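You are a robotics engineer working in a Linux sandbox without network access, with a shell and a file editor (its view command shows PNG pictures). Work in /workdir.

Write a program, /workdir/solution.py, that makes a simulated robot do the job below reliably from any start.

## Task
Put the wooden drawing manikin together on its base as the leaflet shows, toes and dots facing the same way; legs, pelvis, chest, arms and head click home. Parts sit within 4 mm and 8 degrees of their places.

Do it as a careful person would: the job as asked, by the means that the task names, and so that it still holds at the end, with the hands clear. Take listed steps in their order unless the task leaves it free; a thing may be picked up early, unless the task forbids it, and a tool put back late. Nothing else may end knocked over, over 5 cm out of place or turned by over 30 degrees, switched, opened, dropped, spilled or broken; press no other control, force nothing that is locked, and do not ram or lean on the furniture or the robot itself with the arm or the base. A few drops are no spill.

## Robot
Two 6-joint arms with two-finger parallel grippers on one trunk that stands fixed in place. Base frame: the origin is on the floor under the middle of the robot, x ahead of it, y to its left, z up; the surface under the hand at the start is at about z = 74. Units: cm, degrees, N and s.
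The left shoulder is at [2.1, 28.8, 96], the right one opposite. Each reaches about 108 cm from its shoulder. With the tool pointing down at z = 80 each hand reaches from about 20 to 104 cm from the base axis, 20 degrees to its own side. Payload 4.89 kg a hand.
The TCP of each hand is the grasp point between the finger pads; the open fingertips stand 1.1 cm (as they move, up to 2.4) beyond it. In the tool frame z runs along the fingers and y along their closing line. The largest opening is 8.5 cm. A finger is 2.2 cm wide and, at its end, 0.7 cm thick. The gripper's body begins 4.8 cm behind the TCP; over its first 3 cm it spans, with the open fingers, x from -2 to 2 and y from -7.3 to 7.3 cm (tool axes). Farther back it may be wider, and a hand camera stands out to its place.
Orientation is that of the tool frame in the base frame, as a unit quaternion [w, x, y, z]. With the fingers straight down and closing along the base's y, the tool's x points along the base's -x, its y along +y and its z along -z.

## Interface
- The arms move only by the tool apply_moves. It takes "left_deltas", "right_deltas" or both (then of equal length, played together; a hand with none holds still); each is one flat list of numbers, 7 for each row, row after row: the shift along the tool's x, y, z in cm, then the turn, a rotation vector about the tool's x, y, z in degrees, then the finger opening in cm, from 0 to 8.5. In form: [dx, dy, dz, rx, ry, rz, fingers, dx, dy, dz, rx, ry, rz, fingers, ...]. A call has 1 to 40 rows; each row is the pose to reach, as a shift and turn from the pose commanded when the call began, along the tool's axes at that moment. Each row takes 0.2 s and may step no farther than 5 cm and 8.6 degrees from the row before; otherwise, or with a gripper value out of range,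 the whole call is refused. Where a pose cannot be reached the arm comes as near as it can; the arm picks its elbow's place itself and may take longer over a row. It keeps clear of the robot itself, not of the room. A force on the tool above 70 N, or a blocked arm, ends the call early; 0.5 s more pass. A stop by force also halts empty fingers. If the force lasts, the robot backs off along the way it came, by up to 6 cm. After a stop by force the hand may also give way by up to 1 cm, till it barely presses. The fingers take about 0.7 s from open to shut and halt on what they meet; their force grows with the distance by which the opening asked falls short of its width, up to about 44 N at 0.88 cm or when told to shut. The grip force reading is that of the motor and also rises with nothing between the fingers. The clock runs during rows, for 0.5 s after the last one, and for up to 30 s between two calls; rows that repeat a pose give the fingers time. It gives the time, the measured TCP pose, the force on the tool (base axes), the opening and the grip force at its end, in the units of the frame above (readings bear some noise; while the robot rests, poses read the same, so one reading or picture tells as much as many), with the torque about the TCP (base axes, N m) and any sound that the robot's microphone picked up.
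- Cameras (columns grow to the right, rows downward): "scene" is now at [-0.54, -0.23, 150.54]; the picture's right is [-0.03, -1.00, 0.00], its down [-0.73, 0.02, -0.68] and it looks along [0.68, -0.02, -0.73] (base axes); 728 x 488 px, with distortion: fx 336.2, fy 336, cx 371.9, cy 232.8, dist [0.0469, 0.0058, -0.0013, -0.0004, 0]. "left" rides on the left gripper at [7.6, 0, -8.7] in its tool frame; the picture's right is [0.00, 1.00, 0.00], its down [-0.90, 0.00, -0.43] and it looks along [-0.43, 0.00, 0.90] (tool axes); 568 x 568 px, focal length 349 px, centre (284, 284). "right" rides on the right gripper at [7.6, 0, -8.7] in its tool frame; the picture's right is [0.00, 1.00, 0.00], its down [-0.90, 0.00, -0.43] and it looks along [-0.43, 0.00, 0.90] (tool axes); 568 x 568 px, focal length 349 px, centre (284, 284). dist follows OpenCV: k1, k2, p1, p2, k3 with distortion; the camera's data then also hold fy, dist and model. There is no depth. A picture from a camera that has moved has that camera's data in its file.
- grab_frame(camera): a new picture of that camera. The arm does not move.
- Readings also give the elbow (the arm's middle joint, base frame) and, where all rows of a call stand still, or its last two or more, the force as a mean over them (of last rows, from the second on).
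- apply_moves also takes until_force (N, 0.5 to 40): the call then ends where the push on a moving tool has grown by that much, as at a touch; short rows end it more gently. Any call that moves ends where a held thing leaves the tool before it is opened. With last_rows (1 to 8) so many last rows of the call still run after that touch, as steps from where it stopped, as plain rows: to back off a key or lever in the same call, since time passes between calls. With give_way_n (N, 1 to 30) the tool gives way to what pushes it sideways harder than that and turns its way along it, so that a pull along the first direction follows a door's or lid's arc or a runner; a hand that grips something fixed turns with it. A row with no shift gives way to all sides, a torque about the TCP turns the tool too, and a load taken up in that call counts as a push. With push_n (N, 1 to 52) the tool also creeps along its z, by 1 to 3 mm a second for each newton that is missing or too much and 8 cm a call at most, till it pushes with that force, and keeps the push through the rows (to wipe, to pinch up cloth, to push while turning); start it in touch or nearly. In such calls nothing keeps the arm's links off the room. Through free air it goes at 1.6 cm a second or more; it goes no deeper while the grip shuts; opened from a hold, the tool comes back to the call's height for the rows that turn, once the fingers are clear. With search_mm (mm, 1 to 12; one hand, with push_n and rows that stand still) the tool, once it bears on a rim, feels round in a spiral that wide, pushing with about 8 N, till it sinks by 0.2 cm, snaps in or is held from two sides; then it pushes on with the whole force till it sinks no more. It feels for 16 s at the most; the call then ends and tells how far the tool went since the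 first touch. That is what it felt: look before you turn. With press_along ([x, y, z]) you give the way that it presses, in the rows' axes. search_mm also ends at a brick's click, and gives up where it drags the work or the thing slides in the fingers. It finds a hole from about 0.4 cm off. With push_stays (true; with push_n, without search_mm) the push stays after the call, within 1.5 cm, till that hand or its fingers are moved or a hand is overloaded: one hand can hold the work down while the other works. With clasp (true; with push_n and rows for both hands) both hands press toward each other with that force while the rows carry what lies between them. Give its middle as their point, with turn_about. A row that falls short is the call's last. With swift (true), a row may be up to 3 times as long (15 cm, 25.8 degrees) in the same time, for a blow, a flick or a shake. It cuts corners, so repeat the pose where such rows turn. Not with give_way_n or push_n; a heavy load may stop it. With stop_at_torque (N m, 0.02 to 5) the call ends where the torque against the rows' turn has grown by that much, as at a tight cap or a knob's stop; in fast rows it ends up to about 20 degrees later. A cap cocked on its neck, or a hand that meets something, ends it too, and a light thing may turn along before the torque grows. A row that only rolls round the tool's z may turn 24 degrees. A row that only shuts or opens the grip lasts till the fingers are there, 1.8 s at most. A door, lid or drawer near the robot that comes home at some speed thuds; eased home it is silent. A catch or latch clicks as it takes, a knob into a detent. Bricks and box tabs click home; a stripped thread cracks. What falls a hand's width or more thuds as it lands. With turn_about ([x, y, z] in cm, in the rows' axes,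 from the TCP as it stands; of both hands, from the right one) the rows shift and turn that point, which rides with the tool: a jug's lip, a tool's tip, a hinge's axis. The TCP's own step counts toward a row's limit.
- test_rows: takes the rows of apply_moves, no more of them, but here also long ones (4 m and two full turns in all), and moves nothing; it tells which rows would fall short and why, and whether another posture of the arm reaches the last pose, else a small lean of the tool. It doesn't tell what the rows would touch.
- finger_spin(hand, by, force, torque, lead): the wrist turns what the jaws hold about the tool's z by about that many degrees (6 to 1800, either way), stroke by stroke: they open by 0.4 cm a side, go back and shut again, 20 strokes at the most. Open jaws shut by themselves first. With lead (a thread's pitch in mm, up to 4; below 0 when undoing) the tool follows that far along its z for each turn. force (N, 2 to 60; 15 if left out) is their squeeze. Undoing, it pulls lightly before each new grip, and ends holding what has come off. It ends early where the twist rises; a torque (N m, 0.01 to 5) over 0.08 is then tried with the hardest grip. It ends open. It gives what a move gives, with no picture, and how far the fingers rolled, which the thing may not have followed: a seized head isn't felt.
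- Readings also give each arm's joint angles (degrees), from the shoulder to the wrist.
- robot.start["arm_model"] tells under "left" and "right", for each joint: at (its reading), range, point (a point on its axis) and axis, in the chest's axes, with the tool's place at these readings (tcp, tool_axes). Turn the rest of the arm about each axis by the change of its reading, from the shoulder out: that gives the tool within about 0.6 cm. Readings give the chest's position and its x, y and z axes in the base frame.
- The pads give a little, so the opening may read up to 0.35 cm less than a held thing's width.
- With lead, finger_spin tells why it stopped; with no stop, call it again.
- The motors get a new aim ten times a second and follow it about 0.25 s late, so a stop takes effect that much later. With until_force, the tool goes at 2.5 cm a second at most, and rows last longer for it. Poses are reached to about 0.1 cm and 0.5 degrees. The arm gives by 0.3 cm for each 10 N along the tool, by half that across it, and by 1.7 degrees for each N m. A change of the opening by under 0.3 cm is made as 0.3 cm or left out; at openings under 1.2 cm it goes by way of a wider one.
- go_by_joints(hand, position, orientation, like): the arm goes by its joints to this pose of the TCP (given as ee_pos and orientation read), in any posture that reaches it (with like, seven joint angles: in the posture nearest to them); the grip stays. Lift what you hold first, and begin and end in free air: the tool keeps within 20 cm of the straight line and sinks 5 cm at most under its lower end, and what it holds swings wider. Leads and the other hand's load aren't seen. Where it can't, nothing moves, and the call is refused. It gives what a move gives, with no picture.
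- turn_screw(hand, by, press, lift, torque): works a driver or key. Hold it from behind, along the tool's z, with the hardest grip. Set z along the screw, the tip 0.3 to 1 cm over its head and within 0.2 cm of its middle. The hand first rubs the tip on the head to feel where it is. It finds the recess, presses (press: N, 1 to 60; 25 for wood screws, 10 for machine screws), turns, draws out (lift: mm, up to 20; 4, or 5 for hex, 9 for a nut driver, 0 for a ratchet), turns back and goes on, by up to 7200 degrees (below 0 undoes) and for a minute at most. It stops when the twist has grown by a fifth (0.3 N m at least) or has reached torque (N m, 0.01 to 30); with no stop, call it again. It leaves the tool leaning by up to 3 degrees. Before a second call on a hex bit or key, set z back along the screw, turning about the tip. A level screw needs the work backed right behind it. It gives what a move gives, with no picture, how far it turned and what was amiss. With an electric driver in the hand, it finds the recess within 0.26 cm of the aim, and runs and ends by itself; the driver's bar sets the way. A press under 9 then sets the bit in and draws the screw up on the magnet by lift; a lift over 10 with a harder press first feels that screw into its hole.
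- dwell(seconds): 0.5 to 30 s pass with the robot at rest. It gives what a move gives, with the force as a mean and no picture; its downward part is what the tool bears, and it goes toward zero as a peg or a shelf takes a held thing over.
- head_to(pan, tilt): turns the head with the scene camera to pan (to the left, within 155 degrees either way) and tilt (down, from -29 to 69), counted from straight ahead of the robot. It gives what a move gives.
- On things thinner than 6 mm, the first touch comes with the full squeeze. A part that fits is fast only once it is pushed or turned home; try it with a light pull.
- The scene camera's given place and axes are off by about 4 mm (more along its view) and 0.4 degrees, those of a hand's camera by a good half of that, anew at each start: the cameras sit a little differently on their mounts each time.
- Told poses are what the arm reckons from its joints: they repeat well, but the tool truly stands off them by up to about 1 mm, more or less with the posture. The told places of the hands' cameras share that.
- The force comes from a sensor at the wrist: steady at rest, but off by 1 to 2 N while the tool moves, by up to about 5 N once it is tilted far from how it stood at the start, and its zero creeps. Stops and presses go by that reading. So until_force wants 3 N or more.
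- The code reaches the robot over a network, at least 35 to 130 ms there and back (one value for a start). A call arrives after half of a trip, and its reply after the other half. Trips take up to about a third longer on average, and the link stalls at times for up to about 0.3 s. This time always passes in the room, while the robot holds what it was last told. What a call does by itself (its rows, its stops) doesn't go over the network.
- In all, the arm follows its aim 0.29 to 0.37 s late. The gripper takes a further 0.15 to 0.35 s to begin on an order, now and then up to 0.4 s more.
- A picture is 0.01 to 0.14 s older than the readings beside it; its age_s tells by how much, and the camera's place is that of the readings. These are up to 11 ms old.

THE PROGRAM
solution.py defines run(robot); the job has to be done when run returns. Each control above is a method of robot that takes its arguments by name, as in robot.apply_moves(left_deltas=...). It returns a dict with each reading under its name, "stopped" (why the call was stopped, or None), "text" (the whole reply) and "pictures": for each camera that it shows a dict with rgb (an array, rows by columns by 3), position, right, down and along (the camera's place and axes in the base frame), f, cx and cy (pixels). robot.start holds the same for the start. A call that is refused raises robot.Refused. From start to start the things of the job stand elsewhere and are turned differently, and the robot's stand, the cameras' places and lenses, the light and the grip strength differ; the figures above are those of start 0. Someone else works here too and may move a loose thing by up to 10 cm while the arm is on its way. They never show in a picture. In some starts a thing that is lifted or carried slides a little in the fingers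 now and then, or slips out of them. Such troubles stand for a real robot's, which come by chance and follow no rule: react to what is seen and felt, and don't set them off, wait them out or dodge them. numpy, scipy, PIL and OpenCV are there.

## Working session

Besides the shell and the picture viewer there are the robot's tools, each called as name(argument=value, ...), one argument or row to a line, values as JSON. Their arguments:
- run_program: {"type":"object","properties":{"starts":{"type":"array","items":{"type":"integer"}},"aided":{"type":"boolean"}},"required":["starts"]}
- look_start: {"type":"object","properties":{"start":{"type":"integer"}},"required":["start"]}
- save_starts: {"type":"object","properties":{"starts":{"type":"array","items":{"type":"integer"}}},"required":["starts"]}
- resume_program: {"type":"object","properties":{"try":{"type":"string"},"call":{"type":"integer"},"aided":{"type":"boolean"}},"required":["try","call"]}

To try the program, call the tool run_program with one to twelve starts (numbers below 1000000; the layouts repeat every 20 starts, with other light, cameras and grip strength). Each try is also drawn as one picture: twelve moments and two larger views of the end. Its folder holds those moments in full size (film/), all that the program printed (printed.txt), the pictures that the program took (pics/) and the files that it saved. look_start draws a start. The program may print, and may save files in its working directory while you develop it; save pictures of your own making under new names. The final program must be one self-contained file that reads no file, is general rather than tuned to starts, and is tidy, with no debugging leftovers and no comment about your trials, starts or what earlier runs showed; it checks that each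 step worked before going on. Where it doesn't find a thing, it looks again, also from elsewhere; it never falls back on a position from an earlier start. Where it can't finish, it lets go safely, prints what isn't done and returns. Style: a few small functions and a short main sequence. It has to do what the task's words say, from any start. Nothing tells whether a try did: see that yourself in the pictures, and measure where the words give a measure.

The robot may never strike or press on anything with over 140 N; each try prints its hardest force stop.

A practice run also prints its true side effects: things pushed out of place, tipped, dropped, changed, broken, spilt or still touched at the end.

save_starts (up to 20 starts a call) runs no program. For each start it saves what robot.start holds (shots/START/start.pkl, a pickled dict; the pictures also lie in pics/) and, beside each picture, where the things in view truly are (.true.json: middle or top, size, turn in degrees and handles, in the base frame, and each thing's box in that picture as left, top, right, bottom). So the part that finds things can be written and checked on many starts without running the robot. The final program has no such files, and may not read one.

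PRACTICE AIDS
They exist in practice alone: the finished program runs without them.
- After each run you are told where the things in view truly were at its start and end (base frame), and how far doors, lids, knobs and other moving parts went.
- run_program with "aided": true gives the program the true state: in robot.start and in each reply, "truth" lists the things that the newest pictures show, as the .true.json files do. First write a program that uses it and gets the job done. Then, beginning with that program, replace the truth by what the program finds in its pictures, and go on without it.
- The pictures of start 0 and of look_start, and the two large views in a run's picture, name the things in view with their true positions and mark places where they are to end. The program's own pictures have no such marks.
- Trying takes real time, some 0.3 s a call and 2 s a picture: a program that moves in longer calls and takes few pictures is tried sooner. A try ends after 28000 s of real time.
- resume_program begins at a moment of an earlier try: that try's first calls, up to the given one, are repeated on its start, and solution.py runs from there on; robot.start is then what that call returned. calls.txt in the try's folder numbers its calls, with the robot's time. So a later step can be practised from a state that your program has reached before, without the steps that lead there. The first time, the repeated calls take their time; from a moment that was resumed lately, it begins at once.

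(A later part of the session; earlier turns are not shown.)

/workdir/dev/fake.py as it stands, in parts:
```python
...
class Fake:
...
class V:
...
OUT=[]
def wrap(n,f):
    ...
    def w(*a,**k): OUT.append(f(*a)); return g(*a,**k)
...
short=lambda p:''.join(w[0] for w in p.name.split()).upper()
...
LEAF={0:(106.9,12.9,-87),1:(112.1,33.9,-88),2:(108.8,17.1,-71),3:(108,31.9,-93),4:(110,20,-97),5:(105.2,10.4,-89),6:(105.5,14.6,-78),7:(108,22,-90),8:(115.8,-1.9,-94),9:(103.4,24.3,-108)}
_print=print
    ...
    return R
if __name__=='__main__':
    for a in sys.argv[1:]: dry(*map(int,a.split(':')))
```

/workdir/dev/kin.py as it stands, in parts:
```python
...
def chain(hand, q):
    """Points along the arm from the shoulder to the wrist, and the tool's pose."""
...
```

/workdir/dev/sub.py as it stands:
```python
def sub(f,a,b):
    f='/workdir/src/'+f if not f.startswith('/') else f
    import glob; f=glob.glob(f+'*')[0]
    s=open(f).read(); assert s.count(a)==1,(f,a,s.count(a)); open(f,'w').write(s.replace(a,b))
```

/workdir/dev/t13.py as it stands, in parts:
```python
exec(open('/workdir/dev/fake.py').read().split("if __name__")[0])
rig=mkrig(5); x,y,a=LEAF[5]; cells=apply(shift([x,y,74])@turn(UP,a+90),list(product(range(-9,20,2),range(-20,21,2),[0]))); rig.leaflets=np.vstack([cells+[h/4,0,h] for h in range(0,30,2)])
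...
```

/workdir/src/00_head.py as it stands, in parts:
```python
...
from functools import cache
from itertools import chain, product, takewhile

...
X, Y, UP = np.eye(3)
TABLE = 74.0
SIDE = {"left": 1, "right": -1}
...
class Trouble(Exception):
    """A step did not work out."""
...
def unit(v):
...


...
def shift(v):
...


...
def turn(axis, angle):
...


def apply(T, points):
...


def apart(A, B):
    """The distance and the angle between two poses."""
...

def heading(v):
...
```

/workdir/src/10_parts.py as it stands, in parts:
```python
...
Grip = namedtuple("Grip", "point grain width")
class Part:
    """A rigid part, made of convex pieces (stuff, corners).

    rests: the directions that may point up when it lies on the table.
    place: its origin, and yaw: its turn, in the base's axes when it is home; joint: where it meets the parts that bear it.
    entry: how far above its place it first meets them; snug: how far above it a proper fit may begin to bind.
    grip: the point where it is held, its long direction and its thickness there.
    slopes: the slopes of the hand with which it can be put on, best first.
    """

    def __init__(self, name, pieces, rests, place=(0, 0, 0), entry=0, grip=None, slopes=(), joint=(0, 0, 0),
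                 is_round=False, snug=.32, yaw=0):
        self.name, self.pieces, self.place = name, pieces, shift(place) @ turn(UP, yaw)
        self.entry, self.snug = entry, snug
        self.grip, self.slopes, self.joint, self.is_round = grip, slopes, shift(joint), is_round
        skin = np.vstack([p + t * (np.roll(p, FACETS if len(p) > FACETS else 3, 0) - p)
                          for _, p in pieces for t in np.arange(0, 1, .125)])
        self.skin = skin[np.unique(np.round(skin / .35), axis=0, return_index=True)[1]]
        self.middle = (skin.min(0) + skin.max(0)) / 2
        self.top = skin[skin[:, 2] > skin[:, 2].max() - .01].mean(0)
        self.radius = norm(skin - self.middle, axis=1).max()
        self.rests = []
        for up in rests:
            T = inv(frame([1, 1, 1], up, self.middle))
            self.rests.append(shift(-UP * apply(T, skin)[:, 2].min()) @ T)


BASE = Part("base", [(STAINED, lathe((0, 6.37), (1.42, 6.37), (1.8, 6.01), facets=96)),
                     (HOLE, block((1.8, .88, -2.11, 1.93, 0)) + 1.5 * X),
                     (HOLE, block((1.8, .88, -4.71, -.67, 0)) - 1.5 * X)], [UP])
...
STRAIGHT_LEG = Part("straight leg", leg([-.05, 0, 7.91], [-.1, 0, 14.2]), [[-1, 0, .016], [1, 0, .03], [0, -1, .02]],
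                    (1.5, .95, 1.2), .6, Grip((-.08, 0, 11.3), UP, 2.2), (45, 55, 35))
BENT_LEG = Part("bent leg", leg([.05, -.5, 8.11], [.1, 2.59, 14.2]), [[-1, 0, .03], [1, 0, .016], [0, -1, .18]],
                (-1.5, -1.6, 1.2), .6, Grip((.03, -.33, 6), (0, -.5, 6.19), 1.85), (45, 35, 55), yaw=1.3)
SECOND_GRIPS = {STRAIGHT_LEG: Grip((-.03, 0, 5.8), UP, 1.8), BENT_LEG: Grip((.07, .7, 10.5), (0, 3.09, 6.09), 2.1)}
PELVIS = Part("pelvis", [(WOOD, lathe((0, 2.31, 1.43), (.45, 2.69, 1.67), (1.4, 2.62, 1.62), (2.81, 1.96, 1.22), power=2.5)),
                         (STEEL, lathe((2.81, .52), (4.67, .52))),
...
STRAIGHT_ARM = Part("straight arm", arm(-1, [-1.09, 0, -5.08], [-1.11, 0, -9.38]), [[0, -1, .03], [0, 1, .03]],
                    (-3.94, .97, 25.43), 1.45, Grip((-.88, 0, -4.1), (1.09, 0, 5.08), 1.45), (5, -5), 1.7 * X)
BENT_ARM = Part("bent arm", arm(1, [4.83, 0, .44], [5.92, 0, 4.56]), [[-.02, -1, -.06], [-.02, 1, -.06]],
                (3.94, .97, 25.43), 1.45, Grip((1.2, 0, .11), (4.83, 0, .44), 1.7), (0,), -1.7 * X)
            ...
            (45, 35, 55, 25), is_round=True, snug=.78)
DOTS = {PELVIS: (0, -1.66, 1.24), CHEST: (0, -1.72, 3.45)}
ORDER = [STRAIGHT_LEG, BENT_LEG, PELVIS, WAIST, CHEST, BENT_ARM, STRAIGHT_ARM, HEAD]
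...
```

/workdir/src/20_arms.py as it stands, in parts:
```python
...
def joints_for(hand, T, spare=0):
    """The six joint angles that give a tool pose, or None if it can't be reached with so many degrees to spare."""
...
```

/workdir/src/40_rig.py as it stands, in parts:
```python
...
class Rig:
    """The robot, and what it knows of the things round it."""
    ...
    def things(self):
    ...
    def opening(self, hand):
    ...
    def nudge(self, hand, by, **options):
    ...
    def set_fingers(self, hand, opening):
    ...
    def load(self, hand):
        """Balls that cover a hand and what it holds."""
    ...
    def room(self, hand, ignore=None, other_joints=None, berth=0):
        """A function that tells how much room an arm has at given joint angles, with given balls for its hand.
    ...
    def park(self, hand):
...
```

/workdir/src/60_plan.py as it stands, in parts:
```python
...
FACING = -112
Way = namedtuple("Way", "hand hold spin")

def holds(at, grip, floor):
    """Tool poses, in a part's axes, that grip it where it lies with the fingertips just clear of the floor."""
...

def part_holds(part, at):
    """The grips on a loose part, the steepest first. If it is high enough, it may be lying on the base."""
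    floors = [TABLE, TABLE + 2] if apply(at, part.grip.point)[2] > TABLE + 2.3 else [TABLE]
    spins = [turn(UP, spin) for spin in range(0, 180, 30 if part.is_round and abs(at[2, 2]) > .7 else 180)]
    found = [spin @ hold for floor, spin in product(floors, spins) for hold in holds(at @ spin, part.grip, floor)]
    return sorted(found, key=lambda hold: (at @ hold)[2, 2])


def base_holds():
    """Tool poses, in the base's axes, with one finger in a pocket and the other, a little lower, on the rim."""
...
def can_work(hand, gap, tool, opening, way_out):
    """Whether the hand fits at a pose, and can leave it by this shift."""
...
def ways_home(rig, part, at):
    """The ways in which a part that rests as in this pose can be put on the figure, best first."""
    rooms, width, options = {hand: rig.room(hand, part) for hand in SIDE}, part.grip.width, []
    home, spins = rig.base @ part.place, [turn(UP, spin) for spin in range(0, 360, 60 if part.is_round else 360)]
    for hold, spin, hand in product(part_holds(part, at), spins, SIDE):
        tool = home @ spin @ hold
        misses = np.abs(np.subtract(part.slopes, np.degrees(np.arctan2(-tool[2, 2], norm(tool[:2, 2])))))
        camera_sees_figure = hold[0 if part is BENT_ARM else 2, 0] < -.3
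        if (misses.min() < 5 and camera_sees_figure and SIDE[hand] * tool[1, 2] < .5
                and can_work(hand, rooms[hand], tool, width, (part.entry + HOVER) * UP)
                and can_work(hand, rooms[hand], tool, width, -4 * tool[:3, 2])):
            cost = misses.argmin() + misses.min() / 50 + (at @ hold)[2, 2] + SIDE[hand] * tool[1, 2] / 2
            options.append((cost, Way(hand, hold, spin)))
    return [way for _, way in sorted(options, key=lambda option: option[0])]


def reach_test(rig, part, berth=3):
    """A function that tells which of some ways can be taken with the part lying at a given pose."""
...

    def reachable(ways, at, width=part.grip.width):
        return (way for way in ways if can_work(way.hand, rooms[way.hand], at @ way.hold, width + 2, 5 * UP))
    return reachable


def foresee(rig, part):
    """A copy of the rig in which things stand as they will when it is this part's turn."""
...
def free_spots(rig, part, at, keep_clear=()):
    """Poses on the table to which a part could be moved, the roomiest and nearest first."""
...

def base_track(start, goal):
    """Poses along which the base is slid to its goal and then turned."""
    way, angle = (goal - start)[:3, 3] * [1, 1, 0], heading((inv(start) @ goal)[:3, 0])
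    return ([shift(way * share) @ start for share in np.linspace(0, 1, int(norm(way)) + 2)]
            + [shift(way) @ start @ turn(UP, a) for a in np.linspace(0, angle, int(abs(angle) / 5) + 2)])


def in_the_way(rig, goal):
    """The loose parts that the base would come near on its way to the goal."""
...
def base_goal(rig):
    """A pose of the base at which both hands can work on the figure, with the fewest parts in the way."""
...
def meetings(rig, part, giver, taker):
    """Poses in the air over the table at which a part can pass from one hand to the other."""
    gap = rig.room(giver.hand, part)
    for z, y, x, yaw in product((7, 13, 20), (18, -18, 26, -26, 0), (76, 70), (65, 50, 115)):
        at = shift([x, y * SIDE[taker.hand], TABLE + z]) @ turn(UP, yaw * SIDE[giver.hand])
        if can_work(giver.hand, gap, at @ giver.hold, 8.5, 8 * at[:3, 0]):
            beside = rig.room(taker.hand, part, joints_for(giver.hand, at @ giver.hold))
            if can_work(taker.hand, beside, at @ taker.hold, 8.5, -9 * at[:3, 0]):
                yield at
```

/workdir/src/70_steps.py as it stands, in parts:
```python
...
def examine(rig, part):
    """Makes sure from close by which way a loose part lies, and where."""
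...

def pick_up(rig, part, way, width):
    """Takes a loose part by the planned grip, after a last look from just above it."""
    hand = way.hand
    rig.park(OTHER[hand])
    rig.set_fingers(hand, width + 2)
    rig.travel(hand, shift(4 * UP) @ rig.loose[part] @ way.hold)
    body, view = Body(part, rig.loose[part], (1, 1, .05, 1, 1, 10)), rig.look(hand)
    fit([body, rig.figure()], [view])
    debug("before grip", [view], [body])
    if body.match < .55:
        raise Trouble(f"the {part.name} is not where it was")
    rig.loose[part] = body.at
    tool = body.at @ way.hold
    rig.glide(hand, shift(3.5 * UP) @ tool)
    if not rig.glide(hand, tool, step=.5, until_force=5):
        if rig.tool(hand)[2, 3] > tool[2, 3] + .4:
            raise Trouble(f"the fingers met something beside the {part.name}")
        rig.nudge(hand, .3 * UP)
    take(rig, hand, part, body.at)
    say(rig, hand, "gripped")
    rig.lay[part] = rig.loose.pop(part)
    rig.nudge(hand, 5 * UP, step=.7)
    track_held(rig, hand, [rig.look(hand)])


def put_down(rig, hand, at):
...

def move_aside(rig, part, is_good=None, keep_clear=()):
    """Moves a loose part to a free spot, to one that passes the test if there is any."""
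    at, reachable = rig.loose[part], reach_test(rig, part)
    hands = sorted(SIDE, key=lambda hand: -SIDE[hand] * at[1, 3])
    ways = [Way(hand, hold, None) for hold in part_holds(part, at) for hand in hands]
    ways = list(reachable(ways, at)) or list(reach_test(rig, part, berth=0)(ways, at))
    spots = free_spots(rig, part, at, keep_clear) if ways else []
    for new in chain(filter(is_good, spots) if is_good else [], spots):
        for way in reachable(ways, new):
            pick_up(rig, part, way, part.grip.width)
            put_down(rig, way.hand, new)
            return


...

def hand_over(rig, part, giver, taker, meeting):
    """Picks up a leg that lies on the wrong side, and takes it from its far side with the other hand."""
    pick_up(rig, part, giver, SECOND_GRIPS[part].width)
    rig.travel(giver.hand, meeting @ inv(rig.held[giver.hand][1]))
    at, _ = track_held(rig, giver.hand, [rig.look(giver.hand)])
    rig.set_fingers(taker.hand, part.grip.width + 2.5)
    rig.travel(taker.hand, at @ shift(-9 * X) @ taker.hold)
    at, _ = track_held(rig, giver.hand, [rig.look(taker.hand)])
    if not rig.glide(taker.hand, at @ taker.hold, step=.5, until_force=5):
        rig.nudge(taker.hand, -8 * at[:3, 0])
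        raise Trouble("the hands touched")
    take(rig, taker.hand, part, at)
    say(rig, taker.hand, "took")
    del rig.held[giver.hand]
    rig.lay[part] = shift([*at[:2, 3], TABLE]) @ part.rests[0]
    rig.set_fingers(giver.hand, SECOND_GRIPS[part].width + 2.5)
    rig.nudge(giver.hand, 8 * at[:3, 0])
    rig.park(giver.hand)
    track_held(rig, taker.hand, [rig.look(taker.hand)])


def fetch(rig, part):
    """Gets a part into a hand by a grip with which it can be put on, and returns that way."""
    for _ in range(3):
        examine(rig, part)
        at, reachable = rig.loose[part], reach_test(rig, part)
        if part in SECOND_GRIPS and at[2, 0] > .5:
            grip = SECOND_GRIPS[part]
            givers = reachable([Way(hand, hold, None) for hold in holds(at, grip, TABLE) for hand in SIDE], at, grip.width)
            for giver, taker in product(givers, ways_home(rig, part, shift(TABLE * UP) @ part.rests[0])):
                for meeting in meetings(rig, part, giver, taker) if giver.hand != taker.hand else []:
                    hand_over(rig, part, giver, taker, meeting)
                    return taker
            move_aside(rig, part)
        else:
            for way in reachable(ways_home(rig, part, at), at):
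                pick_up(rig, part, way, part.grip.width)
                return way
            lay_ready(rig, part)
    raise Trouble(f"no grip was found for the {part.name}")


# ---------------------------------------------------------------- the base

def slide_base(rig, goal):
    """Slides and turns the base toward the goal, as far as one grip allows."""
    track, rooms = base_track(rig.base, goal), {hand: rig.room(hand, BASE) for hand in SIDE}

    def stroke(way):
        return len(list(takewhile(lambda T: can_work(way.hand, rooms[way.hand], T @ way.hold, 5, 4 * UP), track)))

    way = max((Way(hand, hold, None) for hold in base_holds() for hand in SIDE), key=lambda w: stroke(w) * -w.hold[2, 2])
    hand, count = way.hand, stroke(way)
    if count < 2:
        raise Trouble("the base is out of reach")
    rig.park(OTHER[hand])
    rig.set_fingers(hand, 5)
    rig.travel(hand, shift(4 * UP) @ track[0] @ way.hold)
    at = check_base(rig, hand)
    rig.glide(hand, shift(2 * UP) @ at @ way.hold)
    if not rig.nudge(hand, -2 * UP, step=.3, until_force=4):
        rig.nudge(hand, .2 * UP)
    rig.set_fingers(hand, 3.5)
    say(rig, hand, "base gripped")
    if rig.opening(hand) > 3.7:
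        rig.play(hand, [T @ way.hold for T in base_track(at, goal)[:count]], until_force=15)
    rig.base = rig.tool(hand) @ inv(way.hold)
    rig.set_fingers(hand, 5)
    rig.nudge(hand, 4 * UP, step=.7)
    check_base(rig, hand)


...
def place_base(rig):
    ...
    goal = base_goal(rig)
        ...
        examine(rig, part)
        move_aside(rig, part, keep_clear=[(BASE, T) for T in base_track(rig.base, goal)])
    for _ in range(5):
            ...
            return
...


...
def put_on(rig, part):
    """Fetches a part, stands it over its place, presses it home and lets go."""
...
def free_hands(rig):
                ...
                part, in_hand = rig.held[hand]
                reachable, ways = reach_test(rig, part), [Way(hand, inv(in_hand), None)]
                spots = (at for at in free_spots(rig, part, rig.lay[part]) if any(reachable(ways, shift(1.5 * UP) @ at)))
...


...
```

```bash
cd /workdir && cp -r src /tmp/src_before_recovery && cat > /tmp/ed.py <<'EOF'
import sys; sys.path.insert(0,'/workdir/dev')
from sub import sub
sub('10','''SECOND_GRIPS = {STRAIGHT_LEG: Grip((-.03, 0, 5.8), UP, 1.8), BENT_LEG: Grip((.07, .7, 10.5), (0, 3.09, 6.09), 2.1)}
''','')
sub('10','''DOTS = {''','''SECOND_GRIPS = {STRAIGHT_LEG: Grip((-.03, 0, 5.8), UP, 1.8), BENT_LEG: Grip((.07, .7, 10.5), (0, 3.09, 6.09), 2.1),
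                STRAIGHT_ARM: Grip((-1.1, 0, -7.9), UP, 1.3), BENT_ARM: Grip((5.45, 0, 2.8), (1.09, 0, 4.12), 1.35)}
DOTS = {''')
sub('10','''            self.rests.append(shift(-UP * apply(T, skin)[:, 2].min()) @ T)
''','''            self.rests.append(shift(-UP * apply(T, skin)[:, 2].min()) @ T)
        self.underside = -np.round(rests[0])
''')
sub('10','''the directions that may point up when it lies on the table.''','''the directions that may point up when it lies on the table, the handiest first.''')
sub('60','''Way = namedtuple("Way", "hand hold spin")''','''Way = namedtuple("Way", "hand hold width spin", defaults=[None])''')
sub('60','''def part_holds(part, at):
    """The grips on a loose part, the steepest first. If it is high enough, it may be lying on the base."""
    floors = [TABLE, TABLE + 2] if apply(at, part.grip.point)[2] > TABLE + 2.3 else [TABLE]
    spins = [turn(UP, spin) for spin in range(0, 180, 30 if part.is_round and abs(at[2, 2]) > .7 else 180)]
    found = [spin @ hold for floor, spin in product(floors, spins) for hold in holds(at @ spin, part.grip, floor)]
    return sorted(found, key=lambda hold: (at @ hold)[2, 2])
''','''def part_holds(part, at, grip):
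    """The tool poses for a grip on a loose part, the steepest first. If it is high enough, it may be lying on the base."""
    floors = [floor for floor in TABLE + np.array([0, .65, 2]) if apply(at, grip.point)[2] > floor + .35]
    spins = [turn(UP, spin) for spin in range(0, 180, 30 if part.is_round and abs(at[2, 2]) > .7 else 180)]
    found = [spin @ hold for floor, spin in product(floors, spins) for hold in holds(at @ spin, grip, floor)]
    return sorted(found, key=lambda hold: round((at @ hold)[2, 2], 3))


def spare_grips(part, at):
    """The places where the fingers would meet a loose part squarely from both sides, the nearest to its middle first."""
    grips = []
    for T in (turn(UP, angle) @ at for angle in range(0, 180, 10)):
        skin = apply(T, part.skin)
        for x in np.arange(skin[:, 0].min(), skin[:, 0].max(), .7):
            slab = skin[np.abs(skin[:, 0] - x) < 1.1]
            a, b = (slab[side * slab[:, 1] > np.max(side * slab[:, 1]) - .2].mean(0) for side in (-1, 1))
            if 1.2 < norm(b - a) < 7 and unit(b - a)[1] > .97 and abs((a + b)[0] / 2 - x) < .4:
                grips.append(Grip(apply(inv(T), (a + b) / 2), T[0, :3], np.ptp(slab[:, 1])))
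    return sorted(grips, key=lambda grip: norm(grip.point - part.middle))
''')
sub('60','''product(part_holds(part, at), spins, SIDE)''','''product(part_holds(part, at, part.grip), spins, SIDE)''')
sub('60','''Way(hand, hold, spin)''','''Way(hand, hold, width, spin)''')
sub('60','''    def reachable(ways, at, width=part.grip.width):
        return (way for way in ways if can_work(way.hand, rooms[way.hand], at @ way.hold, width + 2, 5 * UP))
    return reachable
''','''    def reachable(ways, at, spare=2):
        return (way for way in ways if (at @ way.hold)[2, 2] < -.3
                and can_work(way.hand, rooms[way.hand], at @ way.hold, way.width + spare, 5 * UP))
    return reachable


def ways_to_lift(rig, part, grips):
    """The ways in which a loose part can be taken, by the first of these grips for which there is room."""
    at = rig.loose[part]
    hands = sorted(SIDE, key=lambda hand: -SIDE[hand] * at[1, 3])
    for grip, reachable in product(grips, [reach_test(rig, part), reach_test(rig, part, berth=0)]):
        if ways := list(reachable([Way(hand, hold, grip.width) for hold in part_holds(part, at, grip) for hand in hands], at)):
            return ways
    return []
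''')
sub('60','''def base_track(''','''def ready_spots(rig, part):
    """The free spots from which a loose part can be put on when its turn comes, if need be resting on another side."""
    later, at = foresee(rig, part), rig.loose[part]
    reachable = reach_test(later, part)
    for rest in [at] + [shift([*at[:2, 3], TABLE]) @ T for T in part.rests if abs(T[2, :3] @ at[2, :3]) < .5]:
        spots = free_spots(rig, part, rest)
        best = ways_home(later, part, spots[0])[:4] if spots else []
        yield from islice((new for new in spots if any(reachable(best, new, spare=3))), 300)


def base_track(''')
sub('00','chain, product','chain, islice, product')
sub('60','''        at = shift([x, y * SIDE[taker.hand], TABLE + z]) @ turn(UP, yaw * SIDE[giver.hand])
        if can_work(giver.hand, gap, at @ giver.hold, 8.5, 8 * at[:3, 0]):
            beside = rig.room(taker.hand, part, joints_for(giver.hand, at @ giver.hold))
            if can_work(taker.hand, beside, at @ taker.hold, 8.5, -9 * at[:3, 0]):
                yield at''','''        at = shift([x, y * SIDE[taker.hand], TABLE + z]) @ turn(UP, yaw * SIDE[giver.hand] - heading(part.underside))
        if can_work(giver.hand, gap, at @ giver.hold, 8.5, 8 * at[:3, :3] @ part.underside):
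            beside = rig.room(taker.hand, part, joints_for(giver.hand, at @ giver.hold))
            if can_work(taker.hand, beside, at @ taker.hold, 8.5, -9 * at[:3, :3] @ part.underside):
                yield at


def hand_overs(rig, part):
    """The giver's way, the taker's way and their meeting, for a limb that lies with its underside up."""
    if part in SECOND_GRIPS and rig.loose[part][2, :3] @ part.underside > .5:
        takers = ways_home(rig, part, shift(TABLE * UP) @ part.rests[0])
        for giver, taker in product(ways_to_lift(rig, part, [SECOND_GRIPS[part]]), takers):
            if giver.hand != taker.hand:
                yield from ((giver, taker, at) for at in meetings(rig, part, giver, taker))''')
sub('70','''def pick_up(rig, part, way, width):''','''def pick_up(rig, part, way):''')
sub('70','''rig.set_fingers(hand, width + 2)''','''rig.set_fingers(hand, way.width + 2)''')
s=open('/workdir/src/70_steps.py').read()
a=s.index('def move_aside'); b=s.index('def hand_over')
s=s[:a]+'''def move_aside(rig, part, spots):
    """Moves a loose part to the first of these poses in which a hand can lay it down, if there is any."""
    ways = ways_to_lift(rig, part, [part.grip] + spare_grips(part, rig.loose[part]))
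    reachable = reach_test(rig, part)
    for new in spots if ways else []:
        for way in reachable(ways, new):
            pick_up(rig, part, way)
            put_down(rig, way.hand, new)
            return


def lay_ready(rig, part):
    """Moves a loose part if, when its turn comes, it can't be gripped as it must be to go on."""
    later, at = foresee(rig, part), rig.loose[part]
    if not any(reach_test(later, part)(ways_home(later, part, at), at)):
        examine(rig, part)
        move_aside(rig, part, ready_spots(rig, part))


'''+s[b:]
a=s.index('def fetch'); b=s.index('# ---------------------------------------------------------------- the base')
s=s[:a]+'''def fetch(rig, part):
    """Gets a part into a hand by a grip with which it can be put on, and returns that way."""
    for _ in range(4):
        examine(rig, part)
        at = rig.loose[part]
        for way in reach_test(rig, part)(ways_home(rig, part, at), at):
            pick_up(rig, part, way)
            return way
        for giver, taker, meeting in hand_overs(rig, part):
            hand_over(rig, part, giver, taker, meeting)
            return taker
        move_aside(rig, part, chain(ready_spots(rig, part), free_spots(rig, part, at)))
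    raise Trouble(f"no grip was found for the {part.name}")


'''+s[b:]
open('/workdir/src/70_steps.py','w').write(s)
sub('70','''"""Picks up a leg that''','''"""Picks up a limb that''')
sub('70','''pick_up(rig, part, giver, SECOND_GRIPS[part].width)''','''pick_up(rig, part, giver)''')
sub('70','''rig.set_fingers(taker.hand, part.grip.width + 2.5)''','''rig.set_fingers(taker.hand, taker.width + 2.5)''')
sub('70','''at @ shift(-9 * X) @ taker.hold''','''at @ shift(-9 * part.underside) @ taker.hold''')
sub('70','''-8 * at[:3, 0])''','''-8 * at[:3, :3] @ part.underside)''')
sub('70','''SECOND_GRIPS[part].width + 2.5)
    rig.nudge(giver.hand, 8 * at[:3, 0])''','''giver.width + 2.5)
    rig.nudge(giver.hand, 8 * at[:3, :3] @ part.underside)''')
sub('70','''Way(hand, hold, None) for hold in base_holds()''','''Way(hand, hold, 4) for hold in base_holds()''')
sub('70','''move_aside(rig, part, keep_clear=[(BASE, T) for T in base_track(rig.base, goal)])''','''move_aside(rig, part, free_spots(rig, part, rig.loose[part], [(BASE, T) for T in base_track(rig.base, goal)]))''')
sub('70','''[Way(hand, inv(in_hand), None)]''','''[Way(hand, inv(in_hand), rig.opening(hand))]''')
EOF
python3 /tmp/ed.py && python3 dev/t13.py | head -30
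```

```text
73 3
   straight leg [-1. -0.  0.]:{'l': 12, 'r': 12} [1. 0. 0.]:{} [-0. -1.  0.]:{'r': 12}
   bent leg [-1. -0.  0.]:{'l': 12, 'r': 12} [ 1. -0.  0.]:{} [-0.  -1.   0.2]:{'r': 18}
   pelvis [ 0.   1.  -0.3]:{'l': 12} [ 0.  -1.  -0.3]:{'r': 12} [-0.  1. -0.]:{'l': 12} [ 0. -1. -0.]:{'r': 12} [0. 0. 1.]:{'r': 6, 'l': 6}
   waist ball [0. 0. 1.]:{'r': 140, 'l': 138} [0. 1. 0.]:{}
   chest [0.  1.  0.1]:{'l': 16} [-0.  -1.   0.1]:{'r': 16, 'l': 2} [0. 0. 1.]:{'r': 24, 'l': 24} [ 1. -0.  0.]:{}
   bent arm [-0.  -1.  -0.1]:{'r': 6} [-0.   1.  -0.1]:{}
   straight arm [-0. -1.  0.]:{'r': 4} [0. 1. 0.]:{'l': 2}
   head [0.  1.  0.1]:{'l': 50, 'r': 36} [0. 0. 1.]:{'r': 454, 'l': 476}
78 3
   straight leg [-1. -0.  0.]:{'l': 12, 'r': 12} [1. 0. 0.]:{} [-0. -1.  0.]:{'r': 12}
   bent leg [-1. -0.  0.]:{'l': 12, 'r': 12} [ 1. -0.  0.]:{} [-0.  -1.   0.2]:{'r': 18}
   pelvis [ 0.   1.  -0.3]:{'l': 12} [ 0.  -1.  -0.3]:{'r': 12} [-0.  1. -0.]:{'l': 12} [ 0. -1. -0.]:{'r': 12} [0. 0. 1.]:{'r': 6, 'l': 6}
   waist ball [0. 0. 1.]:{'r': 116, 'l': 138} [0. 1. 0.]:{}
   chest [0.  1.  0.1]:{'l': 16} [-0.  -1.   0.1]:{'r': 16, 'l': 2} [0. 0. 1.]:{'r': 24, 'l': 24} [ 1. -0.  0.]:{}
   bent arm [-0.  -1.  -0.1]:{'r': 6} [-0.   1.  -0.1]:{}
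   straight arm [-0. -1.  0.]:{'r': 4} [0. 1. 0.]:{'l': 2}
   head [0.  1.  0.1]:{'l': 48, 'r': 32} [0. 0. 1.]:{'r': 442, 'l': 471}
66 10
   straight leg [-1. -0.  0.]:{'l': 12, 'r': 12} [1. 0. 0.]:{} [-0. -1.  0.]:{'r': 12}
   bent leg [-1. -0.  0.]:{'l': 12, 'r': 12} [ 1. -0.  0.]:{} [-0.  -1.   0.2]:{'r': 18}
   pelvis [ 0.   1.  -0.3]:{'l': 12} [ 0.  -1.  -0.3]:{'r': 12} [-0.  1. -0.]:{'l': 12} [ 0. -1. -0.]:{'r': 12} [0. 0. 1.]:{'r': 6, 'l': 6}
   waist ball [0. 0. 1.]:{'r': 140, 'l': 174} [0. 1. 0.]:{}
   chest [0.  1.  0.1]:{'l': 16} [-0.  -1.   0.1]:{'r': 16, 'l': 2} [0. 0. 1.]:{'r': 24, 'l': 24} [ 1. -0.  0.]:{}
   bent arm [-0.  -1.  -0.1]:{'r': 7} [-0.   1.  -0.1]:{'l': 3}
   straight arm [-0. -1.  0.]:{'r': 4} [0. 1. 0.]:{'l': 1}
   head [0.  1.  0.1]:{'l': 50, 'r': 45} [0. 0. 1.]:{'r': 498, 'l': 526}Traceback (most recent call last):
  File "/workdir/dev/t13.py", line 13, in <module>
    for hold in part_holds(p,at):
                ~~~~~~~~~~^^^^^^
TypeError: part_holds() missing 1 required positional argument: 'grip'
```

```bash
cd /workdir && cat > /tmp/ed.py <<'EOF'
import sys; sys.path.insert(0,'/workdir/dev')
from sub import sub
sub('60','''[floor for floor in TABLE + np.array([0, .65, 2]) if apply(at, grip.point)[2] > floor + .35]''','''[TABLE, TABLE + 2] if apply(at, grip.point)[2] > TABLE + 2.3 else [TABLE]''')
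sub('60','''round((at @ hold)[2, 2], 3)''','''(at @ hold)[2, 2]''')
sub('70','''        for way in reachable(ways, new):''','''        for way in reachable(ways, shift(.8 * UP) @ new):''')
EOF
python3 /tmp/ed.py && cat > dev/t14.py <<'EOF'
# planning coverage for dropped parts
exec(open('/workdir/dev/fake.py').read().split("if __name__")[0])
wrap('pick_up',lambda r,p,w:'pick(%s %.1f)'%(w.hand[0],w.width)); wrap('hand_over',lambda *a:'HO')
_pd=put_down
def put_down(rig,hand,at):
    p=rig.held[hand][0]; _pd(rig,hand,at); T=rig.loose[p]
    rest=max(p.rests,key=lambda r:r[2,:3]@T[2,:3]); c=apply(T,p.middle)
    rig.loose[p]=min((shift([*c[:2],TABLE])@turn(UP,a)@rest for a in range(0,360,2)),key=lambda A:apart(A,T)[1])
    OUT.append('down%s'%rest[2,:3].round().astype(int))
def one(seed):
    rng=np.random.default_rng(seed); i=int(rng.integers(10)); k=seed%8; p=ORDER[k]
    R=Fake(i); rig=R.rig=Rig(R); rig.loose=load(i); OUT.clear(); t=time.time()
    rig.work_area=Delaunay(np.vstack([apply(at,p.skin[::9])[:,:2] for p,at in rig.loose.items()])); rig.base=rig.loose.pop(BASE)
    x,y,a=LEAF[i]; cells=apply(shift([x,y,74])@turn(UP,a+90),list(product(range(-9,20,2),range(-20,21,2),[0]))); rig.leaflets=np.vstack([cells+[h/4,0,h] for h in range(0,30,2)])
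    goal=base_goal(rig)
    for q in in_the_way(rig,goal)+ORDER[:k+1]: rig.loose.pop(q,None)
    rig.base=goal; rig.done=k
    tree=cKDTree(np.vstack([apply(T,q.skin) for q,T in rig.things().items()]))
    mode=rng.choice(['rim','near','on'],p=[.5,.4,.1]); rest=p.rests[rng.integers(len(p.rests))]
    for _ in range(5000):
        d=turn(UP,rng.uniform(0,360))[:3,0]*(rng.uniform(0,5) if mode=='on' else rng.uniform(6.5,22))
        at=shift(rig.base[:3,3]+d+1.8*UP*(mode=='on'))@turn(UP,rng.uniform(0,360))@rest; sk=apply(at,p.skin[::3])
        if mode=='on':
            if tree.query(sk[sk[:,2]>76.3])[0].min()>.3: break
        else:
            g=norm(sk[:,:2]-rig.base[:2,3],axis=1).min()-6.37
            if tree.query(sk)[0].min()>.2 and (0<g<.4 if mode=='rim' else g>.4) and apply(at,p.middle)[0]>rig.work_area.points[:,0].min(): break
    rig.loose[p]=at; ok=True
    try:
        for h in SIDE: rig.park(h)
        put_on(rig,p)
    except Exception as e: ok=False; OUT.append('!!! %r '%e+'<'.join(f.name for f in traceback.extract_tb(e.__traceback__)[::-1][:5]))
    _print(seed,'ok ' if ok else 'BAD','L%d'%i,short(p),mode,rest[2,:3].round().astype(int),apply(inv(rig.base)@at,p.middle)[:2].round(),'cpu',round(time.time()-t),*OUT,flush=True)
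    return rig
if __name__=='__main__':
    for a in sys.argv[1:]:
        for s in range(*map(int,a.split('-'))) if '-' in a else [int(a)]: one(s)
EOF
export OMP_NUM_THREADS=1; (timeout 560 python3 dev/t14.py 0-48 > /tmp/a.txt 2>&1 &  timeout 560 python3 dev/t14.py 48-96 > /tmp/b.txt 2>&1; wait); cat /tmp/a.txt /tmp/b.txt | cut -c1-230
```

```text
0 ok  L8 SL rim [1 0 0] [14. -4.] cpu 2 HO pick(r 1.8) SL:l41(22/90/28)
1 ok  L4 BL on [1 0 0] [-4.  0.] cpu 1 HO pick(l 2.1) BL:r42(22/-90/18)
2 ok  L8 P rim [ 0 -1  0] [ -1. -10.] cpu 1 pick(r 5.3) P:r34(22/-110/28)
3 ok  L8 WB rim [0 0 1] [3. 7.] cpu 5 mvWB pick(l 3.0) down[0 0 1] pick(l 3.0) WB:l50(22/110/18)
4 ok  L7 C near [1 0 0] [-17.   7.] cpu 5 mvC pick(l 5.6) down[0 0 1] pick(l 5.6) C:l45(22/130/28)
5 ok  L6 BA near [0 1 0] [-12.   4.] cpu 2 HO pick(l 1.4) BA:r-4(22/-90/28)
6 BAD L4 SA rim [0 1 0] [ 6. -4.] cpu 4 mvSA pick(r 6.8) !!! Trouble('the right hand has no clear way') travel<put_down<put_down<move_aside<w
7 ok  L9 H near [0 0 1] [ 5. -9.] cpu 3 pick(l 3.0) H:l45(22/110/28)
8 ok  L7 SL on [-1  0  0] [-3.  3.] cpu 2 mvSL pick(r 2.2) down[-1  0  0] pick(r 2.2) SL:r46(22/-90/28)
9 ok  L4 BL rim [ 0 -1  0] [14.  5.] cpu 2 mvBL pick(l 1.9) down[ 0 -1  0] pick(r 1.9) BL:r40(22/-110/18)
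10 ok  L7 P rim [0 0 1] [-8. -4.] cpu 10 mvP pick(l 3.5) down[0 0 1] pick(r 5.3) P:r45(22/-110/18)
11 ok  L1 WB rim [0 0 1] [-0.  8.] cpu 2 pick(l 3.0) WB:l50(22/110/18)
12 ok  L6 C on [ 0 -1  0] [-1.  4.] cpu 8 mvC pick(l 6.9) down[ 0 -1  0] pick(r 5.6) C:r45(22/-130/28)
13 BAD L8 BA near [0 1 0] [16.  1.] cpu 6 mvBA pick(r 1.7) down[0 1 0] mvBA pick(r 1.7) down[0 1 0] mvBA pick(r 1.7) down[0 1 0] mvBA pick(r 1.7) down[0 1 0] !!! Trouble('no grip was found for the bent arm') fetch<put_on<one
14 ok  L1 SA rim [0 1 0] [ -5. -12.] cpu 5 mvSA pick(l 1.6) down[0 1 0] pick(l 1.4) SA:l7(22/90/28)
15 ok  L9 H near [0 0 1] [ 5. 17.] cpu 3 pick(l 3.0) H:l45(22/110/28)
16 ok  L5 SL rim [1 0 0] [-8.  2.] cpu 2 HO pick(l 1.8) SL:r46(22/-90/28)
17 ok  L7 BL rim [ 0 -1  0] [7. 3.] cpu 3 mvBL pick(r 1.9) down[ 0 -1  0] pick(r 1.9) BL:r45(22/-110/18)
18 ok  L8 P near [ 0 -1  0] [  6. -20.] cpu 2 mvP pick(r 6.0) down[ 0 -1  0] pick(r 5.3) P:r24(22/-90/28)
19 ok  L5 WB on [0 0 1] [ 1. -4.] cpu 8 mvWB pick(r 3.0) down[0 0 1] pick(r 3.0) WB:r50(22/-110/18)
20 ok  L8 C rim [ 0 -1  0] [9. 1.] cpu 3 mvC pick(r 5.7) down[ 0 -1  0] pick(r 5.6) C:r35(22/-110/18)
21 BAD L3 BA near [0 1 0] [13.  3.] cpu 6 mvBA pick(r 1.7) down[0 1 0] mvBA pick(r 1.7) down[0 1 0] mvBA pick(r 1.7) down[0 1 0] mvBA pick(r 1.7) down[0 1 0] !!! Trouble('no grip was found for the bent arm') fetch<put_on<one
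22 ok  L7 SA rim [ 0 -1  0] [-4.  9.] cpu 2 mvSA pick(l 1.4) down[ 0 -1  0] pick(r 1.4) SA:r-3(22/-90/28)
23 ok  L0 H near [0 0 1] [3. 8.] cpu 3 pick(l 3.0) H:l55(22/110/18)
24 ok  L3 SL rim [-1  0  0] [12. -0.] cpu 1 pick(r 2.2) SL:r41(22/-90/28)
25 ok  L5 BL rim [-1  0  0] [ 8. 10.] cpu 2 mvBL pick(l 1.9) down[-1  0  0] pick(l 1.9) BL:l42(22/90/18)
26 ok  L8 P rim [0 1 0] [  1. -10.] cpu 2 mvP pick(r 5.8) down[0 1 0] pick(l 5.3) P:l32(22/90/18)
27 ok  L0 WB rim [0 1 0] [ 5. -7.] cpu 9 mvWB pick(r 2.2) down[0 1 0] mvWB pick(r 3.0) down[0 0 1] pick(r 3.0) WB:r50(22/-110/18)
28 ok  L6 C near [1 0 0] [-16.  13.] cpu 7 mvC pick(l 5.6) down[0 0 1] pick(l 5.6) C:l45(22/130/28)
29 ok  L9 BA near [ 0 -1  0] [-9. -5.] cpu 2 mvBA pick(r 6.4) down[ 0 -1  0] pick(r 1.7) BA:r-3(22/-90/28)
30 ok  L1 SA rim [ 0 -1  0] [11. -6.] cpu 2 mvSA pick(r 1.4) down[ 0 -1  0] pick(r 1.4) SA:r7(22/-90/28)
31 ok  L5 H rim [0 0 1] [-8.  1.] cpu 3 pick(l 3.0) H:l45(22/110/28)
32 ok  L8 SL near [-1  0  0] [11. -9.] cpu 1 pick(r 2.2) SL:r46(22/-90/28)
33 ok  L8 BL near [1 0 0] [-16.   9.] cpu 2 HO pick(l 2.1) BL:r42(22/-90/18)
34 ok  L0 P near [0 1 0] [ 12. -16.] cpu 2 mvP pick(r 5.3) down[0 1 0] pick(l 5.3) P:l24(22/90/28)
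35 ok  L1 WB rim [0 0 1] [ 5. -6.] cpu 2 pick(r 3.0) WB:r50(22/-110/18)
36 ok  L3 C rim [0 1 0] [ 2. 10.] cpu 2 mvC pick(l 5.6) down[0 1 0] pick(l 5.6) C:l35(22/110/18)
37 ok  L1 BA near [0 1 0] [12. 13.] cpu 3 mvBA pick(l 6.2) down[0 1 0] HO pick(l 1.4) BA:r-4(22/-90/28)
38 ok  L2 SA rim [ 0 -1  0] [9. 0.] cpu 3 mvSA pick(r 1.4) down[ 0 -1  0] pick(r 1.4) SA:r7(22/-90/28)
39 ok  L9 H near [0 0 1] [ 4. 11.] cpu 2 pick(l 3.0) H:l45(22/110/28)
40 ok  L5 SL near [ 0 -1  0] [ -9. -15.] cpu 1 pick(r 2.2) SL:r41(22/-90/28)
41 ok  L6 BL near [ 0 -1  0] [ 7. 18.] cpu 2 mvBL pick(l 1.9) down[ 0 -1  0] pick(r 1.9) BL:r45(22/-110/18)
42 ok  L0 P rim [ 0 -1  0] [ 8. -5.] cpu 2 mvP pick(r 5.8) down[ 0 -1  0] pick(r 5.3) P:r22(22/-90/28)
43 BAD L5 WB rim [0 1 0] [ 8. -1.] cpu 16 mvWB pick(r 3.0) down[0 1 0] mvWB pick(r 3.0) down[0 1 0] mvWB pick(r 3.0) down[0 1 0] mvWB pick(r 3.0) down[0 1 0] !!! Trouble('no grip was found for the waist ball') fetch<put_on<one
44 ok  L6 C rim [0 1 0] [11. -0.] cpu 3 mvC pick(r 5.6) down[0 1 0] pick(l 5.6) C:l45(22/130/28)
45 BAD L9 BA near [0 1 0] [  9. -17.] cpu 5 mvBA pick(r 1.7) down[0 1 0] mvBA pick(r 1.7) down[0 1 0] mvBA pick(r 1.7) down[0 1 0] mvBA pick(r 1.7) down[0 1 0] !!! Trouble('no grip was found for the bent arm') fetch<put_on<one
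46 BAD L5 SA rim [0 1 0] [ 9. -2.] cpu 11 mvSA mvSA mvSA mvSA !!! Trouble('no grip was found for the straight arm') fetch<put_on<one
47 ok  L0 H near [0 0 1] [-7.  6.] cpu 2 pick(l 3.0) H:l45(22/110/28)
48 ok  L1 SL near [1 0 0] [14. -7.] cpu 1 HO pick(r 1.8) SL:l41(22/90/28)
49 ok  L0 BL near [1 0 0] [-15.   5.] cpu 1 HO pick(r 2.1) BL:l42(22/90/18)
50 ok  L7 P near [ 0 -1  0] [-10.   2.] cpu 1 pick(r 5.3) P:r32(22/-90/18)
51 ok  L3 WB rim [0 1 0] [6. 5.] cpu 8 mvWB pick(l 3.0) down[0 1 0] mvWB pick(l 3.0) down[0 0 1] pick(l 3.0) WB:l50(22/110/18)
52 ok  L9 C near [0 0 1] [12.  2.] cpu 2 mvC pick(r 5.6) down[0 0 1] pick(r 5.6) C:r45(22/-130/28)
53 ok  L7 BA near [ 0 -1  0] [-16.  13.] cpu 1 pick(r 1.7) BA:r-5(22/-90/28)
54 BAD L3 SA near [ 0 -1  0] [10. 12.] cpu 3 mvSA pick(l 1.4) !!! Trouble('the left hand has no clear way') travel<put_down<put_down<move_aside<w
55 ok  L9 H near [0 0 1] [-2. 10.] cpu 3 pick(l 3.0) H:l45(22/110/28)
56 ok  L3 SL rim [ 0 -1  0] [-12.  -4.] cpu 1 pick(r 2.2) SL:r31(22/-90/28)
57 ok  L0 BL rim [ 0 -1  0] [-8.  6.] cpu 1 pick(r 1.9) BL:r35(22/-110/18)
58 ok  L5 P near [ 0 -1  0] [ 3. 11.] cpu 2 mvP pick(l 5.3) down[ 0 -1  0] pick(r 5.3) P:r24(22/-90/28)
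59 ok  L7 WB near [0 1 0] [ 5. 11.] cpu 4 mvWB pick(l 3.0) down[0 0 1] pick(l 3.0) WB:l50(22/110/18)
60 ok  L1 C rim [ 0 -1  0] [-0. 10.] cpu 3 mvC pick(l 5.6) down[ 0 -1  0] pick(r 5.6) C:r35(22/-110/18)
61 ok  L4 BA near [ 0 -1  0] [ -2. -17.] cpu 2 mvBA pick(r 1.7) down[ 0 -1  0] pick(r 1.7) BA:r-3(22/-90/28)
62 BAD L4 SA near [0 1 0] [14. -1.] cpu 3 mvSA pick(r 1.4) !!! Trouble('the right hand has no clear way') travel<put_down<put_down<move_aside<w
63 ok  L4 H on [0 0 1] [-5.  1.] cpu 12 mvH pick(l 3.0) down[0 0 1] pick(r 3.0) H:r45(22/-110/28)
64 ok  L5 SL near [ 0 -1  0] [15.  2.] cpu 5 mvSL pick(l 1.5) down[ 0 -1  0] pick(r 2.2) SL:r41(22/-90/28)
65 ok  L1 BL near [-1  0  0] [-6. -9.] cpu 4 mvBL pick(l 2.0) down[-1  0  0] pick(l 1.9) BL:l42(22/90/18)
66 ok  L9 P near [0 0 1] [11. 12.] cpu 17 mvP pick(l 3.6) down[0 0 1] mvP pick(l 5.3) down[ 0 -1  0] pick(r 5.3) P:r34(22/-110/28)
67 ok  L7 WB rim [0 0 1] [ 5. -6.] cpu 2 pick(r 3.0) WB:r50(22/-110/18)
68 ok  L4 C near [ 0 -1  0] [ -2. -16.] cpu 1 pick(r 5.6) C:r45(22/-130/28)
69 BAD L0 BA near [0 1 0] [16. -8.] cpu 5 mvBA pick(r 1.7) down[0 1 0] mvBA pick(r 1.7) down[0 1 0] mvBA pick(r 1.7) down[0 1 0] mvBA pick(r 1.7) down[0 1 0] !!! Trouble('no grip was found for the bent arm') fetch<put_on<one
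70 ok  L6 SA near [ 0 -1  0] [-16.  14.] cpu 1 pick(r 1.4) SA:r-8(22/-90/28)
71 ok  L9 H near [0 1 0] [  7. -15.] cpu 3 mvH pick(r 3.0) down[0 1 0] pick(r 3.0) H:r44(22/-110/28)
72 ok  L9 SL rim [ 0 -1  0] [8. 1.] cpu 2 mvSL pick(l 2.2) down[ 0 -1  0] pick(r 2.2) SL:r41(22/-90/28)
73 ok  L8 BL rim [1 0 0] [-7. -5.] cpu 1 HO pick(l 2.1) BL:r42(22/-90/18)
74 ok  L1 P near [0 0 1] [ -1. -17.] cpu 10 mvP pick(r 3.5) down[0 0 1] pick(r 5.3) P:r45(22/-110/18)
75 ok  L6 WB rim [0 0 1] [ 6. -6.] cpu 2 pick(r 3.0) WB:r50(22/-110/18)
76 ok  L5 C on [1 0 0] [-4.  2.] cpu 7 mvC pick(l 5.6) down[0 0 1] pick(l 5.6) C:l45(22/130/28)
77 ok  L0 BA near [0 1 0] [-18.   6.] cpu 3 HO pick(l 1.4) BA:r-4(22/-90/28)
78 ok  L7 SA on [ 0 -1  0] [-2. -3.] cpu 4 mvSA pick(l 5.9) down[ 0 -1  0] pick(r 1.4) SA:r7(22/-90/28)
79 BAD L1 H rim [0 0 1] [8. 0.] cpu 74 mvH mvH mvH mvH !!! Trouble('no grip was found for the head') fetch<put_on<one
80 ok  L9 SL rim [ 0 -1  0] [ 3. -7.] cpu 5 mvSL pick(r 6.7) down[ 0 -1  0] pick(r 2.2) SL:r41(22/-90/28)
81 ok  L0 BL rim [1 0 0] [-0.  8.] cpu 6 mvBL pick(l 1.7) down[1 0 0] HO pick(r 2.1) BL:l42(22/90/18)
82 ok  L7 P near [0 0 1] [10.  0.] cpu 11 mvP pick(r 3.4) down[0 0 1] pick(l 5.3) P:l45(22/110/18)
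83 ok  L7 WB rim [0 0 1] [-4. -7.] cpu 2 pick(l 3.0) WB:l50(22/110/18)
84 ok  L6 C on [0 0 1] [ 2. -4.] cpu 5 mvC pick(r 3.6) down[0 0 1] pick(l 5.6) C:l45(22/130/28)
85 ok  L7 BA rim [ 0 -1  0] [ 6. -8.] cpu 3 mvBA pick(r 5.8) down[ 0 -1  0] pick(r 1.7) BA:r-3(22/-90/28)
86 BAD L9 SA rim [0 1 0] [ 9. -2.] cpu 10 mvSA mvSA mvSA mvSA !!! Trouble('no grip was found for the straight arm') fetch<put_on<one
87 ok  L6 H near [0 0 1] [ 1. 14.] cpu 2 pick(l 3.0) H:l45(22/110/28)
88 ok  L5 SL near [-1  0  0] [ -0. -17.] cpu 1 pick(r 2.2) SL:r46(22/-90/28)
89 ok  L8 BL near [1 0 0] [18. -4.] cpu 1 HO pick(r 2.1) BL:l42(22/90/18)
90 ok  L6 P near [ 0 -1  0] [-11.  -6.] cpu 2 mvP pick(l 6.0) down[ 0 -1  0] pick(r 5.3) P:r24(22/-90/28)
91 ok  L7 WB on [0 0 1] [-3.  1.] cpu 5 mvWB pick(l 3.0) down[0 0 1] pick(r 3.0) WB:r50(22/-110/18)
92 ok  L4 C rim [0 0 1] [-2. -8.] cpu 1 pick(l 5.6) C:l45(22/130/28)
93 ok  L9 BA near [0 1 0] [-13.  -2.] cpu 5 mvBA pick(l 1.7) down[0 1 0] HO pick(l 1.4) BA:r-4(22/-90/28)
94 ok  L0 SA near [ 0 -1  0] [-7. 14.] cpu 2 mvSA pick(l 1.4) down[ 0 -1  0] pick(r 1.4) SA:r-8(22/-90/28)
95 ok  L4 H on [0 0 1] [-4.  2.] cpu 3 pick(l 3.0) H:l35(22/110/28)
```

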